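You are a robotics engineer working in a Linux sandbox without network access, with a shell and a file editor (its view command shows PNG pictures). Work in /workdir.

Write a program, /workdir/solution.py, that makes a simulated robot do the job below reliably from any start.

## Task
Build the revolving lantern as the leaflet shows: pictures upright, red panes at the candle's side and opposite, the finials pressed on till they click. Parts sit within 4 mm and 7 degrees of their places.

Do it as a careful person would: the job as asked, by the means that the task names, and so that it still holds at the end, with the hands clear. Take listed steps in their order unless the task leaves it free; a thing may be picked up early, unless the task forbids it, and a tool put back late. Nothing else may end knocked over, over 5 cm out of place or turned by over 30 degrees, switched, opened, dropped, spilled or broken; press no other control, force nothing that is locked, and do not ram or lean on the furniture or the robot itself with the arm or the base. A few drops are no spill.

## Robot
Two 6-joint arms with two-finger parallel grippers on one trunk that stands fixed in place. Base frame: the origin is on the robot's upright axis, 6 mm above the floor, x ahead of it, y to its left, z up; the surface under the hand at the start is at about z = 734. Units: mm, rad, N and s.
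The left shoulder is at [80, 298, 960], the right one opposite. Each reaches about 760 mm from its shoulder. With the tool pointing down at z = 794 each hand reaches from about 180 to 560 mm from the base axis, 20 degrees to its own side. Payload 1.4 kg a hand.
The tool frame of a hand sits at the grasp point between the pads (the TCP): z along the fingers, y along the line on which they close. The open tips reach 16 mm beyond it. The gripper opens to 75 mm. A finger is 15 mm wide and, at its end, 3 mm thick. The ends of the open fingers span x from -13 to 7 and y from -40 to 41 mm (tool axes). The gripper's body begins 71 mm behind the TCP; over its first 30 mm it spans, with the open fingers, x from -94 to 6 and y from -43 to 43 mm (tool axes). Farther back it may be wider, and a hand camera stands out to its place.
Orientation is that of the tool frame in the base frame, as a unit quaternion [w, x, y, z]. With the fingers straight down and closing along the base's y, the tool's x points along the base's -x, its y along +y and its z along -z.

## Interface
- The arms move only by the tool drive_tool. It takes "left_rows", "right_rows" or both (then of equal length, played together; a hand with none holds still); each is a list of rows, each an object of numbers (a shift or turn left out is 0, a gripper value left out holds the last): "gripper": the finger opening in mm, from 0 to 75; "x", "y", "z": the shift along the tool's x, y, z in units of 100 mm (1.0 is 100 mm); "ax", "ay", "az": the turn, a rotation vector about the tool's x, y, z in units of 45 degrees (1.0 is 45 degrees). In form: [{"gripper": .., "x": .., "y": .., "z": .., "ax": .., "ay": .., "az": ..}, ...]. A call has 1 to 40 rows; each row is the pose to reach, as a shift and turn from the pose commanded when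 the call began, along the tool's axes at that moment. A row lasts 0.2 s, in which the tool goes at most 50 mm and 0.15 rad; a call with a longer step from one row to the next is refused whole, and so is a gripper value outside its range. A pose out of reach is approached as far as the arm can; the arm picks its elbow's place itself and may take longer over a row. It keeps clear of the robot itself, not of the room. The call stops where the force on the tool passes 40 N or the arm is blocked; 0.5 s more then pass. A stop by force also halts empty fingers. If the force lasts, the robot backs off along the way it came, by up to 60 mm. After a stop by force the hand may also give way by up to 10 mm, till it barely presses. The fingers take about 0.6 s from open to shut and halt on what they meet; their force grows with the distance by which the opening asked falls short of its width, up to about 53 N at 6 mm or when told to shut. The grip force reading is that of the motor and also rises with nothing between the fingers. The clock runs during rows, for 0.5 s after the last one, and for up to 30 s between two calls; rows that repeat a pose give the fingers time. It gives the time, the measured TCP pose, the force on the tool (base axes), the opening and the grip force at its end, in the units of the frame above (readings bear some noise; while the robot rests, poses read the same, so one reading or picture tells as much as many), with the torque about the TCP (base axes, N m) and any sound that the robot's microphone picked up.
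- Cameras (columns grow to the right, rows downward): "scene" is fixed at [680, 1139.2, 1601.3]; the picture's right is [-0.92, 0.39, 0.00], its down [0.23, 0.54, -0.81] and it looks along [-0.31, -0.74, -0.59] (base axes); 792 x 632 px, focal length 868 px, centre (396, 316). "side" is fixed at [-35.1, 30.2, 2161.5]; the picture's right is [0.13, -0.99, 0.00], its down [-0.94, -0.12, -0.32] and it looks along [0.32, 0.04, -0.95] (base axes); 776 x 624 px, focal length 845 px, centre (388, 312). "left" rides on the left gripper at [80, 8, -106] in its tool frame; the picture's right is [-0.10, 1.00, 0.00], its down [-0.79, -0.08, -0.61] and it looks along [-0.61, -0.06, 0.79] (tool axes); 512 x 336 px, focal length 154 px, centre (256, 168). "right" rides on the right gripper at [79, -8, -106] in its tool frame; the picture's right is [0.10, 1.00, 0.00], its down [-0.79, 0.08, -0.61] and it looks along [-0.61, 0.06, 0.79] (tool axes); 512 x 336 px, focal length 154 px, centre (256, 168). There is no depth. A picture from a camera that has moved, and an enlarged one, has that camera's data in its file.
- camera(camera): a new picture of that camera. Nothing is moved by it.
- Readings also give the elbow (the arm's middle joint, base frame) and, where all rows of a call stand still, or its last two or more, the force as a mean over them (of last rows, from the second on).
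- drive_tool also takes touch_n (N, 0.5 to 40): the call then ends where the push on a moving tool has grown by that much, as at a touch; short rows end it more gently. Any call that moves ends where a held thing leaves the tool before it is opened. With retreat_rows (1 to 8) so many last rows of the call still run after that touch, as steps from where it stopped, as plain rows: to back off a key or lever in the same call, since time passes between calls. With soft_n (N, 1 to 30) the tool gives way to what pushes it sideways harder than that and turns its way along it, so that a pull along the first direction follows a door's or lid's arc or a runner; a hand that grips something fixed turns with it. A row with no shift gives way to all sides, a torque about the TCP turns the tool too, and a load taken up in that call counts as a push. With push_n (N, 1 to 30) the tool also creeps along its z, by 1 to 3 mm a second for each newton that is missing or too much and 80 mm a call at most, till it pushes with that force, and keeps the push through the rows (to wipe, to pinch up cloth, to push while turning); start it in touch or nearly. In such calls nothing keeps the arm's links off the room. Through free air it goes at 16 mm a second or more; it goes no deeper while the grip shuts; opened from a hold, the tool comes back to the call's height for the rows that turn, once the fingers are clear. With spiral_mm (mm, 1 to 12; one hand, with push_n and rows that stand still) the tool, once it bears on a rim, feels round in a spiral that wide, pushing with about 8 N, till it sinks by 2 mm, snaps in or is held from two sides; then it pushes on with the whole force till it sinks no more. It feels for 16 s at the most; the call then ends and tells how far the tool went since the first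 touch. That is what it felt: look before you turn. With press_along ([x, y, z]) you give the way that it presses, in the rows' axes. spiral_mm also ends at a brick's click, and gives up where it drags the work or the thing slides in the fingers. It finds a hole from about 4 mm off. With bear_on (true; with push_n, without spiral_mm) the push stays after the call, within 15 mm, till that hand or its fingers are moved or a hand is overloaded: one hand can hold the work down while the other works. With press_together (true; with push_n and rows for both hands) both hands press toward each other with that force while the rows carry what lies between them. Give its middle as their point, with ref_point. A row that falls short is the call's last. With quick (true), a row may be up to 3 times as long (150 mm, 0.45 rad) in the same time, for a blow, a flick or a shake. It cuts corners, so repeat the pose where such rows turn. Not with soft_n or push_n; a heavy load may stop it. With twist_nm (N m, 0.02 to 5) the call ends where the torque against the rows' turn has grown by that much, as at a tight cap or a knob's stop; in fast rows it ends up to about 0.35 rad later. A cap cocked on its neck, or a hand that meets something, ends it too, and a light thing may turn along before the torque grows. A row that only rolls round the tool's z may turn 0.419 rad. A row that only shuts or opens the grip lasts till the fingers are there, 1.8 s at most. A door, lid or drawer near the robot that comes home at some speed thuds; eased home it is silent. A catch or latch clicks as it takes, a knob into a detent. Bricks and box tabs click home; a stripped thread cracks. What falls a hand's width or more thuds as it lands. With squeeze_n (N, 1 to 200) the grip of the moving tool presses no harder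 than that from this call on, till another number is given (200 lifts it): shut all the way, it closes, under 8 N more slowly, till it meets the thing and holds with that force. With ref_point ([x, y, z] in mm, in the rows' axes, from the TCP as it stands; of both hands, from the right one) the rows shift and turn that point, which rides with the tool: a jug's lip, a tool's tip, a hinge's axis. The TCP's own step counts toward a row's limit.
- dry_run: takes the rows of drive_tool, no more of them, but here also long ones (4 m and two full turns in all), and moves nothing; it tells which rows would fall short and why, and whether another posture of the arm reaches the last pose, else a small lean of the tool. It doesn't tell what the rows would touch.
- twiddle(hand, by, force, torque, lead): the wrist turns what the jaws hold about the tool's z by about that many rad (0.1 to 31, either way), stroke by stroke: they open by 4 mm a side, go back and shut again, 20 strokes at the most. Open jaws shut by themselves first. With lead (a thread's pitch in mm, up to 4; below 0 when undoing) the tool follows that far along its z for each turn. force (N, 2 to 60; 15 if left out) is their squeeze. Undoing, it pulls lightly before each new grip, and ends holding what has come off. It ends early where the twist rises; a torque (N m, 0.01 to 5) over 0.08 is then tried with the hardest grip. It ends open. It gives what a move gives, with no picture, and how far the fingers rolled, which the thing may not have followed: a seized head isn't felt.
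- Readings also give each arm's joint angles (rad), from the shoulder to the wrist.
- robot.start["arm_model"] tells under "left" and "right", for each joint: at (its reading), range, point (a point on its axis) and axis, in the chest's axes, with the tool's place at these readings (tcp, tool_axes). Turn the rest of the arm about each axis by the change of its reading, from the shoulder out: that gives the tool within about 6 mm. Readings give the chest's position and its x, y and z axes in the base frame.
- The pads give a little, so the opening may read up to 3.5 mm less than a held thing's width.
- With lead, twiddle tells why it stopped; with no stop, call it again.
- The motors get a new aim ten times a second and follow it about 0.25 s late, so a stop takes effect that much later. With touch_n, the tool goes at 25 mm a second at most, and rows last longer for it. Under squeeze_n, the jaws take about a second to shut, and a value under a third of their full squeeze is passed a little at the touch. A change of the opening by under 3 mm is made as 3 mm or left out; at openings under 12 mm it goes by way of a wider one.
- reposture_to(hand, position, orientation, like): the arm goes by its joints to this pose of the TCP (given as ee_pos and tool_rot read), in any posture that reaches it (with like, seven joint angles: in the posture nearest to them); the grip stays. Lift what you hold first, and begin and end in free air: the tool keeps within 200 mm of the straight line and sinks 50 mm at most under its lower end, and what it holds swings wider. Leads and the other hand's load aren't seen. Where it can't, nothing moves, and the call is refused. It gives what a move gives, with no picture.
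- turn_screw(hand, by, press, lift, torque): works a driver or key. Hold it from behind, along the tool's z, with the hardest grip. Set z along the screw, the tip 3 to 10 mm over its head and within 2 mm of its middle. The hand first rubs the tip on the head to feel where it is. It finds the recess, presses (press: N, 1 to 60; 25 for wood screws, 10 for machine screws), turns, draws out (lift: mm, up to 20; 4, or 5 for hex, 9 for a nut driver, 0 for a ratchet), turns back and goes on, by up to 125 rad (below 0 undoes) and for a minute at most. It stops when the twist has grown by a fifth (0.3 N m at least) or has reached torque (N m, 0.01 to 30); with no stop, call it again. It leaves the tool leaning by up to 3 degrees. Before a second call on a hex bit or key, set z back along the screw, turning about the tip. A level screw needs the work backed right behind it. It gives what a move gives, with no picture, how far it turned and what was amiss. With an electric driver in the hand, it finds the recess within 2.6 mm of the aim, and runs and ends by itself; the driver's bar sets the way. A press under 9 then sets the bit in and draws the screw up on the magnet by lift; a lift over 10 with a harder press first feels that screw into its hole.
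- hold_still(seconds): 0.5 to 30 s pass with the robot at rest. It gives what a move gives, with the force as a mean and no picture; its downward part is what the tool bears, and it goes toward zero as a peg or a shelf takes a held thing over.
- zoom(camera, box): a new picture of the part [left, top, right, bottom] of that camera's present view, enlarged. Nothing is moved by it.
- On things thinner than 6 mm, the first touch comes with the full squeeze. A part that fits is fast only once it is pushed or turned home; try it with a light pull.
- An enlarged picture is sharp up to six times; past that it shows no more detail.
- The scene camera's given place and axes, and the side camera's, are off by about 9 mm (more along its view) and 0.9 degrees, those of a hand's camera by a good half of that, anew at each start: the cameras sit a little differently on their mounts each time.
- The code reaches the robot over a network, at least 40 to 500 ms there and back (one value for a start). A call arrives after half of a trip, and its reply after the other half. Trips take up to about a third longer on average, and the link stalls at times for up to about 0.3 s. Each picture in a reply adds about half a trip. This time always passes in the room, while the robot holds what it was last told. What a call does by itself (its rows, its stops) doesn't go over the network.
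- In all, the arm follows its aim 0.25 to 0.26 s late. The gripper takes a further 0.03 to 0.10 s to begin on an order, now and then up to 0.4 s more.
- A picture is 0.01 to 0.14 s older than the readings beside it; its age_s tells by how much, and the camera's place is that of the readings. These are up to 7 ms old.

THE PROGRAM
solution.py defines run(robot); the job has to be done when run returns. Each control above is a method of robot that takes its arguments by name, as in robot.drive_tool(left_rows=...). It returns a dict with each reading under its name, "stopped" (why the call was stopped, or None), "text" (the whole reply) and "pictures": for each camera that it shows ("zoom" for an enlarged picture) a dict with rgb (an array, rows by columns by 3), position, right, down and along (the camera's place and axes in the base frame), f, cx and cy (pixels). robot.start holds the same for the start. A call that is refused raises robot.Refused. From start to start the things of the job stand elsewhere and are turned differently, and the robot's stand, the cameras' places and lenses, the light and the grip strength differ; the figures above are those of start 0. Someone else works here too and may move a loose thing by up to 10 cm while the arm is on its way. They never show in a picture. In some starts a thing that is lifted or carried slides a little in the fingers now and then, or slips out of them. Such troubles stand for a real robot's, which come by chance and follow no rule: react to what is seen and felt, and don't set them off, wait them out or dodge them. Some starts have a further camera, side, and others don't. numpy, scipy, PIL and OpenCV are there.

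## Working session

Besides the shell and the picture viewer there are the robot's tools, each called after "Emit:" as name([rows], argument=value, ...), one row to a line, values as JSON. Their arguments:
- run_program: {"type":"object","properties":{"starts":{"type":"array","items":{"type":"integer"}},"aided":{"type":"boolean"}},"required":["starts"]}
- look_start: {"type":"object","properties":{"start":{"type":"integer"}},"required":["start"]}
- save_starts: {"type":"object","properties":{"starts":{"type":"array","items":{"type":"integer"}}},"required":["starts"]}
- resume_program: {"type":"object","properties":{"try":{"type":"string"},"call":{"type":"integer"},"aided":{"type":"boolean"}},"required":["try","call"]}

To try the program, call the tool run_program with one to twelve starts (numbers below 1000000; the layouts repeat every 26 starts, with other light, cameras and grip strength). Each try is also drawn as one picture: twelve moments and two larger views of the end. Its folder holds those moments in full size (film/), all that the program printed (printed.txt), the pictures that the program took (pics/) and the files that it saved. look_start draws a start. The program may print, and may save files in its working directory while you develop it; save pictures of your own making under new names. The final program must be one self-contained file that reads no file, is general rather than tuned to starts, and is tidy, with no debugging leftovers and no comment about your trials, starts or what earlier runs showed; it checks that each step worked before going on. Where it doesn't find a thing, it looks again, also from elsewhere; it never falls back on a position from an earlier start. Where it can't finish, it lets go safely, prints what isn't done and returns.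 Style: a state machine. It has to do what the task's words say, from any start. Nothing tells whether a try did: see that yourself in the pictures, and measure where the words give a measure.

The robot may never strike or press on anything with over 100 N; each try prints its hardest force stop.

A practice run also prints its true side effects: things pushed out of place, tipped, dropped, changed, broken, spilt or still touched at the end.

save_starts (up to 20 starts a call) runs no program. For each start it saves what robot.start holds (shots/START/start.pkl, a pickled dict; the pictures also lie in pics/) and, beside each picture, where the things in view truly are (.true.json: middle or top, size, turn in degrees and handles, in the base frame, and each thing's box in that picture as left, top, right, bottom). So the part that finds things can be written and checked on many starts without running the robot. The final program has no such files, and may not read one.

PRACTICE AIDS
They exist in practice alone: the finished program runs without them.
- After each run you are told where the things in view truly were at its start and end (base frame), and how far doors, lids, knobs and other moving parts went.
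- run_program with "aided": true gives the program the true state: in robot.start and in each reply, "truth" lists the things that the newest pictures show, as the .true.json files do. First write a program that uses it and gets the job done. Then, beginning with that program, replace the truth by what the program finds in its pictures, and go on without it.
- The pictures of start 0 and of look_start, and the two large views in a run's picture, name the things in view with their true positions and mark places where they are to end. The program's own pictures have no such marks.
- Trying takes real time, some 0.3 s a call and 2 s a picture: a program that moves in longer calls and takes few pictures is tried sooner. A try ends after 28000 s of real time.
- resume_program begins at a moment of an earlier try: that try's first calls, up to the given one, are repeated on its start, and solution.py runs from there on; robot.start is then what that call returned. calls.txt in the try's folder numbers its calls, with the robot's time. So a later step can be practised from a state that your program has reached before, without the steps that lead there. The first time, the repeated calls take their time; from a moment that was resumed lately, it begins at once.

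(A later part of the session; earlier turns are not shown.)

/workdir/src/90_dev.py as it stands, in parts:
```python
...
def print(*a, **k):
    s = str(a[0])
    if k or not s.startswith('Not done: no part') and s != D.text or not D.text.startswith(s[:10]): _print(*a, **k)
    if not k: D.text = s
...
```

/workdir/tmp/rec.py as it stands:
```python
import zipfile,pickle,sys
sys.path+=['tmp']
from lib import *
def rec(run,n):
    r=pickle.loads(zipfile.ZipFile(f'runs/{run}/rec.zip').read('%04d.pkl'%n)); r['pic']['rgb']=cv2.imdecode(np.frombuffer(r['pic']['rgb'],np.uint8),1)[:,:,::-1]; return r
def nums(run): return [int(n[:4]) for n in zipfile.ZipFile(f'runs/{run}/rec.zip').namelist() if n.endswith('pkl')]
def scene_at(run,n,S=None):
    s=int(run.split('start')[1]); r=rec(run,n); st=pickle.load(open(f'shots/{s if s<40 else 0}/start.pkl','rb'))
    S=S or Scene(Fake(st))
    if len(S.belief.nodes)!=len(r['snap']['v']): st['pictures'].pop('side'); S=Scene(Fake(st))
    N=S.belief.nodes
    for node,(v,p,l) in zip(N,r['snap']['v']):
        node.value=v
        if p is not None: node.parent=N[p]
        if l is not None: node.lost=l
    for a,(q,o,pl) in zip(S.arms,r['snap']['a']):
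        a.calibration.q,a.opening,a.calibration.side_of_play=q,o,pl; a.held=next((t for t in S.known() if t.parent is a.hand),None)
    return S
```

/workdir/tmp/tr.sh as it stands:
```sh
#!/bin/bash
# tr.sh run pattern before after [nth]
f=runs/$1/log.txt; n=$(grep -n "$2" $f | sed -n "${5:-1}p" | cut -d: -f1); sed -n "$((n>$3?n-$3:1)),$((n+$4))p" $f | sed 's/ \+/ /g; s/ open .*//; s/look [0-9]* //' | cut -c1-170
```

```bash
cd /workdir && export OMP_NUM_THREADS=1; cp -r src src_019; python3 - <<'E'
import cv2
im=cv2.imread('runs/019_start25/film.png'); print(im.shape); h=im.shape[0]
cv2.imwrite('tmp/a.png',im[int(h*.55):])
E
for s in 17 20 5 3 25 9; do echo "--- $s"; grep TROUBLE runs/019_start$s/log.txt | cut -c1-90 | head -7; done
```

```text
(1000, 1280, 3)
--- 17
112 TROUBLE the candle did not stay at a free spot
132 TROUBLE no longer in its place: top frame
569 TROUBLE the finial is not where it was
583 TROUBLE the finial is not where it was
673 TROUBLE the finial on peg 1 does not click
692 TROUBLE the finial on peg 1 does not click
709 TROUBLE the finial on peg 1 does not click
--- 20
385 TROUBLE no longer in its place: pane rack
578 TROUBLE the finial is not where it was
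--- 5
328 TROUBLE the top frame is not where it was
587 TROUBLE the finial on peg 3 does not click
738 TROUBLE the finial does not sit right at peg 1
--- 3
119 TROUBLE stopped in row 15 (right hand): the held thing left the tool; the commanded po
151 TROUBLE the candle is not where it was
623 TROUBLE the left arm has no free way
--- 25
95 TROUBLE the base is not where it was drawn to
129 TROUBLE stopped in row 5 (left hand): the held thing left the tool; the commanded pose
537 TROUBLE the pane does not sit right at side 4
629 TROUBLE the finial is not where it was
707 TROUBLE the left arm has no free way
--- 9
205 TROUBLE no vane wheel can be brought to the spindle
212 TROUBLE no vane wheel can be brought to the spindle
217 TROUBLE no vane wheel can be brought to the spindle
```

View /workdir/tmp/a.png

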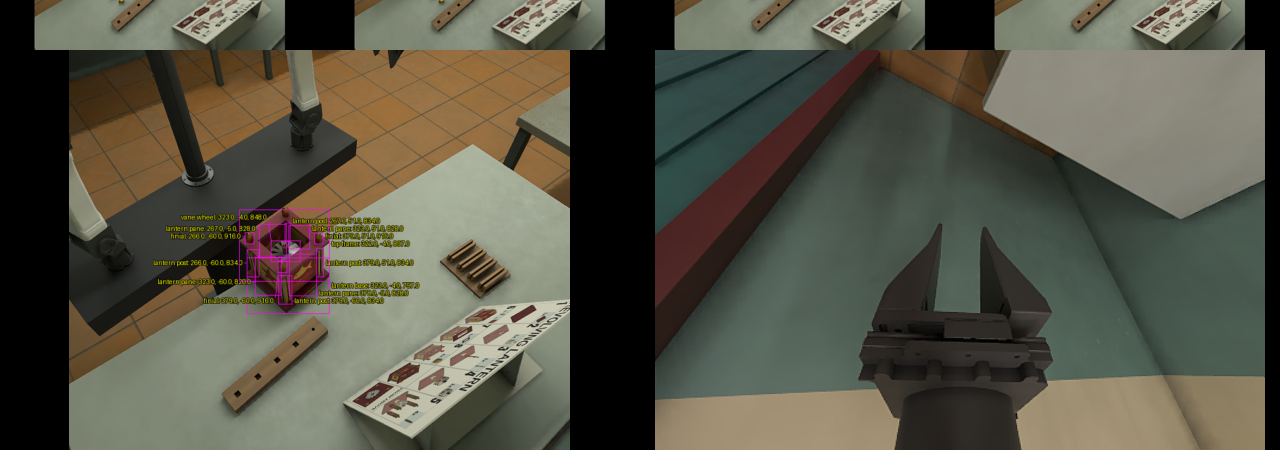

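```bash
cd /workdir && bash tmp/tr.sh 019_start17 "does not click" 52 0 | cut -c1-110; echo; bash tmp/tr.sh 019_start5 "does not click" 14 22 | grep -vE "stroke|glide" | cut -c1-110
```

```text
627 l base:99/2/0.7 fini:80/1/0.4
627 seen 
627 == FIT_FINIAL t=1140 cpu=164
631 GRASP finial right [ 325.2 -221.4 749.9] lean 32 cost 1.2
632 glide r 1 [ 319. -223. 803.] off 9
633 identify right fini:84/1/4.4* [ 324.5 -217.5 749.9]
634 stroke [-2.2 0.2 27.0|-1 8 -4] F [-0.8 0. 0.5]
635 stroke [-1.6 0.4 1.6|-0 2 1] F [-0.3 0.1 0.1]
636 stroke [0.4 0.6 0.4|0 2 1] F [-0.5 -0.8 1.1]
637 grip 0 F [-0.5 -0.2 0.9]
638 line F [-0.3 0.1 -1.7]
639 r fini:84/1/1.1*
639 == CARRY t=1161 cpu=166
640 glide l 1 [ 281. -33. 1022.] off 5
643 glide r 2 [416. -45. 946.] off 7
643 INSERT finial peg 1 [414.7 -37. 895.3] lean -54 q [ 0.26 0.61 1.34 1.16 -0.95 1.59]
645 l base:90/1/0.9 fini:80/3/1.3*
645 r base:76/1/0.9 fini:75/3/0.5*
645 seen [0.1 -0.0 33.4|-9 2 1]
646 stroke [-1.5 1.1 18.8|7 5 0] F [ 0.5 -0.3 1.3]
648 l base:89/0/0.4 fini:79/1/0.6*
648 r base:79/3/0.7 fini:80/0/0.7*
648 seen [-1.5 0.6 18.7|2 10 -2]
649 stroke [-0.1 0.5 6.2|2 -2 2] F [-0.6 -0.3 0.3]
651 l base:92/0/0.3 fini:81/0/0.4*
651 r base:82/5/1.0 fini:73/0/0.3*
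651 seen [0.0 -0.2 5.9|-1 -1 -0]
652 line [0.4 -0.8 1.3|9 -3 -0] F [-0.2 0.4 1.8]
654 grip 32 [-0.2 -0.7 1.8|11 -3 2] F [-0.3 0.2 0. ]
655 line [-0.0 0.0 2.0|-0 0 -0] F [ 0.2 1. -1.1]
657 l base:91/0/0.3 fini:90/2/1.2
657 r base:84/6/1.3 fini:75/2/0.9
657 seen [-0.6 0.4 1.3|2 7 -0]
657 == PRESS_FINIAL t=1189 cpu=170
657 GRASP finial right [414.2 -37.4 909.7] lean 24 cost 0.3
658 glide l 1 [ 119. 575. 1064.] off 5
659 glide r 2 [411. -38. 959.] off 7
660 r base:97/2/1.1 fini:75/1/0.5
661 stroke [-1.7 1.1 26.3|6 7 -1] F [ 0. -0.2 0.2]
662 stroke [-0.0 0.2 3.7|2 2 1] F [ 0.5 -0.9 0.4]
663 stroke [-0.2 0.2 -0.0|2 2 1] F [-0.2 0.1 0.1]
664 grip 0 F [-0.5 -0.3 0.7]
665 press 14 F [ 1.6 0.6 12.5]
666 press 22 F [ 0.4 -1.4 19.1]
667 press 29 F [-0.2 -1. 25.1]
668 press 35 F [-1.8 -1.7 32.1]
670 TEXT None ['heard: snap']
670 grip 32 F [1. 0.6 0.7]
671 line F [-0.8 -0.2 0.3]
673 l 
673 r base:81/5/1.5 fini:74/1/3.3*
673 seen 
673 TROUBLE the finial on peg 1 does not click

574 l base:77/3/1.1 fini:93/1/0.5
578 grip 0 F [ 1.1 -0.6 1.9]
579 press 14 F [ 0.9 0.2 13.1]
580 press 22 F [-1.5 -0.2 20.6]
581 press 29 F [ 0.4 -0.8 25.7]
582 press 35 F [-3.3 1.7 33. ]
584 grip 32 F [-0.4 -0.2 2.7]
585 line F [-0.4 -1.1 -1.1]
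587 r 
587 l base:82/4/0.5 fini:88/3/1.4
587 seen 
587 TROUBLE the finial on peg 3 does not click
587 == RECOVER t=986 cpu=135
587 == SEARCH t=986 cpu=135
587 == INSPECT t=986 cpu=135
591 == PRESS_FINIAL t=996 cpu=138
591 GRASP finial left [445. 86.1 903.3] lean 16 cost 0.3
593 l base:93/3/0.6 fini:92/0/0.2
597 grip 0 F [-0.2 -0.2 1.4]
598 press 14 F [ 0.2 0.7 14.3]
599 TEXT None ['heard: snap']
599 press 22 F [-0.9 0.8 19.5]
601 grip 32 F [-1.3 0.7 0.3]
602 line F [ 0. -0.2 -0.9]
604 r base:87/1/0.4 fini:79/3/1.5
604 l base:100/2/0.8 fini:82/0/0.2
604 seen 
604 == FIT_FINIAL t=1018 cpu=139
```

```bash
cd /workdir && for f in runs/019*/log.txt; do echo -n "$(dirname $f | cut -c10-): "; awk '/GRASP finial|INSERT finial/{for(i=1;i<=NF;i++) if($i=="lean") l=$(i+1); k=($2=="GRASP")?"g":"i"} /heard: snap/{s=1} / press /{p=$3} /grip [1-9]/{ if(p>10||s) printf "%s%s:%s%s ", k, l, p, s?"":"NO"; p=0; s=0}' $f; echo; done; python3 tmp/show.py 019_start17 2 -657 -660 -672 -673
```

```text
start13: g16:22 g16:22 g16:14 g16:22 
start16: g24:14 g16:14 g16:22 g16:22 
start17: g16:22 g24:35 g16:35NO g16:35NO g16:35NO g16:35NO g24:35NO g16:35NO g16:35NO g16:35NO 
start20: g16:22 g16:22 g8:22 g8:22 
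start25: g16:22 g16:22 g16:22 g16:22 
start3: g16:22 g16:22 g16:14 g16:22 
start5: g24:35NO g16:22 g24:22 g16:22 g16:22 
start9: i32:14 g24:22 g8:22 g16:22 
```

View /workdir/tmp/a.png

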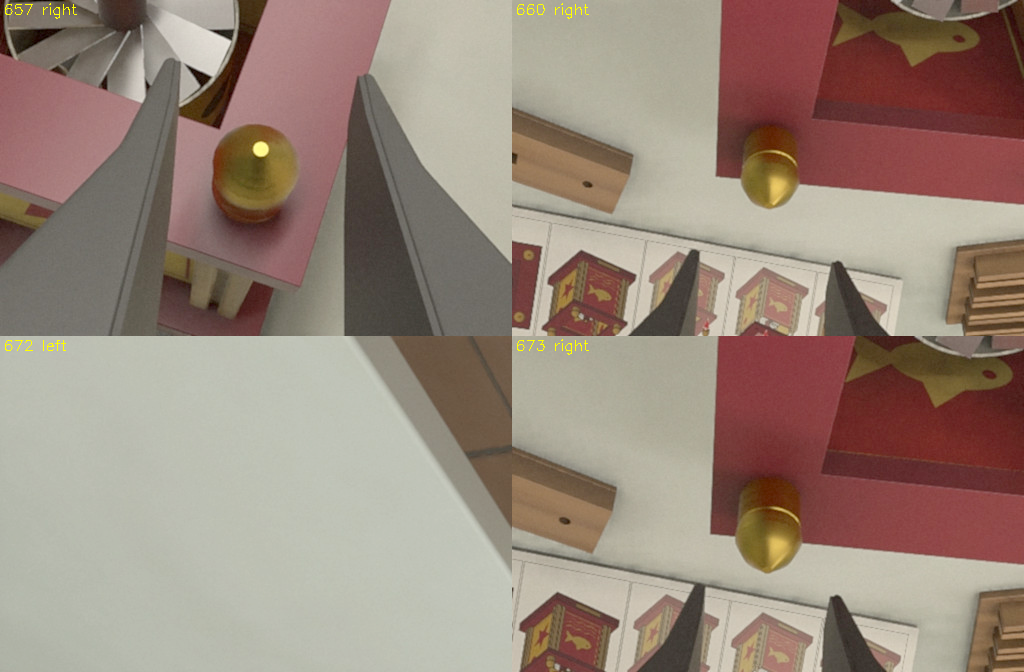

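```bash
cd /workdir && export OMP_NUM_THREADS=1; t(){ echo "## $1"; bash tmp/tr.sh "$@" | grep -vE "stroke|glide|== (RECOVER|SEARCH|INSPECT)" | cut -c1-120; }; t 019_start17 "did not stay" 14 6; t 019_start17 "finial is not where" 5 6; t 019_start17 "finial is not where" 5 6 2;  t 019_start20 "finial is not where" 5 5; t 019_start16 "finial is not where" 5 5; t 019_start25 "finial is not where" 5 5; t 019_start5 "frame is not where" 5 5; t 019_start20 "place: pane rack" 3 5
```

```text
## 019_start17
99 line F [ 0.8 -0.4 -1. ]
100 r cand:51/0/3.2*
100 == CARRY t=212 cpu=52
105 INSERT candle a free spot [ 327.5 -147.9 753.3] lean 10 q [ 0.63 0.4 1.94 0.76 -0.18 -1.46]
106 r cand:53/2/0.9*
106 seen [-2.3 -0.7 23.5|-9 8 -35]
108 line [-1.5 0.5 1.9|2 6 -0] F [-2. 0.4 6.3]
110 grip 42 [-1.5 0.7 2.2|3 6 -0] F [0.1 0.2 0.3]
111 line [-0.0 0.0 0.0|-0 0 0] F [-1.3 -0.5 -1.8]
112 r cand:42/0/1.6*
112 seen [-0.0 0.0 0.0|-0 0 0]
112 TROUBLE the candle did not stay at a free spot
115 identify side !cand:38/9/23.1* [ 317.5 -161.7 752.9]
116 identify side cand:95/0/1.1* [ 320.5 -142.6 761.9]
## 019_start17
565 identify left !fini:64/4/5.1* [ 409.4 -239.6 749.4]
567 identify left !fini:60/1/4.3* [ 408.9 -244.8 749.4]
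568 identify left !fini:67/12/16.7* [ 415.5 -255.1 749.4]
569 identify left !fini:63/12/18.6* [ 401.5 -227.9 749.4]
569 TROUBLE the finial is not where it was
571 SEEK False ['!fini:17/4/6.1'] [415.6 74.9 907.9]
574 identify side fini:91/6/5.3* [ 408.9 -241.2 749.4]
## 019_start17
578 GRASP finial left [ 408.9 -241.2 749.5] lean 48 cost 1.6
580 identify left !fini:63/8/6.1* [ 408. -240.7 749.5]
582 identify left !fini:64/5/5.7* [ 410. -240. 749.5]
583 identify left fini:74/12/16.2* [ 409.1 -241. 749.5]
583 TROUBLE the finial is not where it was
585 == FIT_FINIAL t=1062 cpu=157
588 GRASP finial left [ 409.1 -241. 749.6] lean 48 cost 1.6
## 019_start20
572 == FIT_FINIAL t=1089 cpu=140
574 GRASP finial right [ 389.1 -198.8 752.1] lean 32 cost 1.3
576 identify right !fini:20/65/49.6* [ 389.9 -199.3 752.1]
578 identify right fini:95/9/5.1* [ 323.7 -165. 752.1]
578 TROUBLE the finial is not where it was
580 == FIT_FINIAL t=1106 cpu=146
## 019_start16
512 identify right !fini:27/18/24.9* [ 256.3 -176.6 752.6]
514 identify right !fini:48/1/1.3* [ 156.3 -412.3 752.6]
515 identify right !fini:47/2/4.7* [ 170.9 -383.5 752.6]
516 identify right !fini:34/7/17.7* [ 182.9 -356.5 752.6]
516 TROUBLE the finial is not where it was
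518 SEEK False ['!fini:29/3/5.0'] [284.6 4.4 911.3]
## 019_start25
623 == FIT_FINIAL t=1078 cpu=179
625 GRASP finial right [ 401.4 -228. 759.2] lean 32 cost 1.5
627 identify right !fini:55/69/49.9* [ 401.1 -228.9 759.2]
629 identify right fini:75/4/6.2* [ 415.4 -167.4 759.1]
629 TROUBLE the finial is not where it was
631 == FIT_FINIAL t=1093 cpu=184
## 019_start5
322 == PULL_RACK t=537 cpu=86
324 GRASP top frame left [444.8 345.3 738.6] lean 30 cost 4.4
326 l !fram:24/13/37.7*
328 identify left fram:94/10/6.7* [476.3 281.9 738.6]
328 TROUBLE the top frame is not where it was
330 == FIT_PANE t=554 cpu=94
## 019_start20
381 line F [-0.5 -0.4 -1.6]
382 identify left rack:81/3/4.3* [617.2 422.9 758.7]
382 == FIT_PANE t=725 cpu=106
385 TROUBLE no longer in its place: pane rack
389 identify side rack:91/1/0.9* [617.9 421.8 758.6]
```

```bash
cd /workdir && wc -l src/* && ls
```

```text
   129 src/10_geometry.py
    69 src/20_belief.py
   333 src/30_arm.py
   127 src/40_shape.py
   137 src/45_parts.py
   237 src/50_view.py
   334 src/55_scene.py
   359 src/60_plan.py
   294 src/70_work.py
   563 src/80_job.py
   138 src/90_dev.py
    59 src/kin.py
   108 src/vis0.py
  2887 total
build.py
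pics
runs
shots
solution.py
src
src_018
src_019
start0
tmp
```

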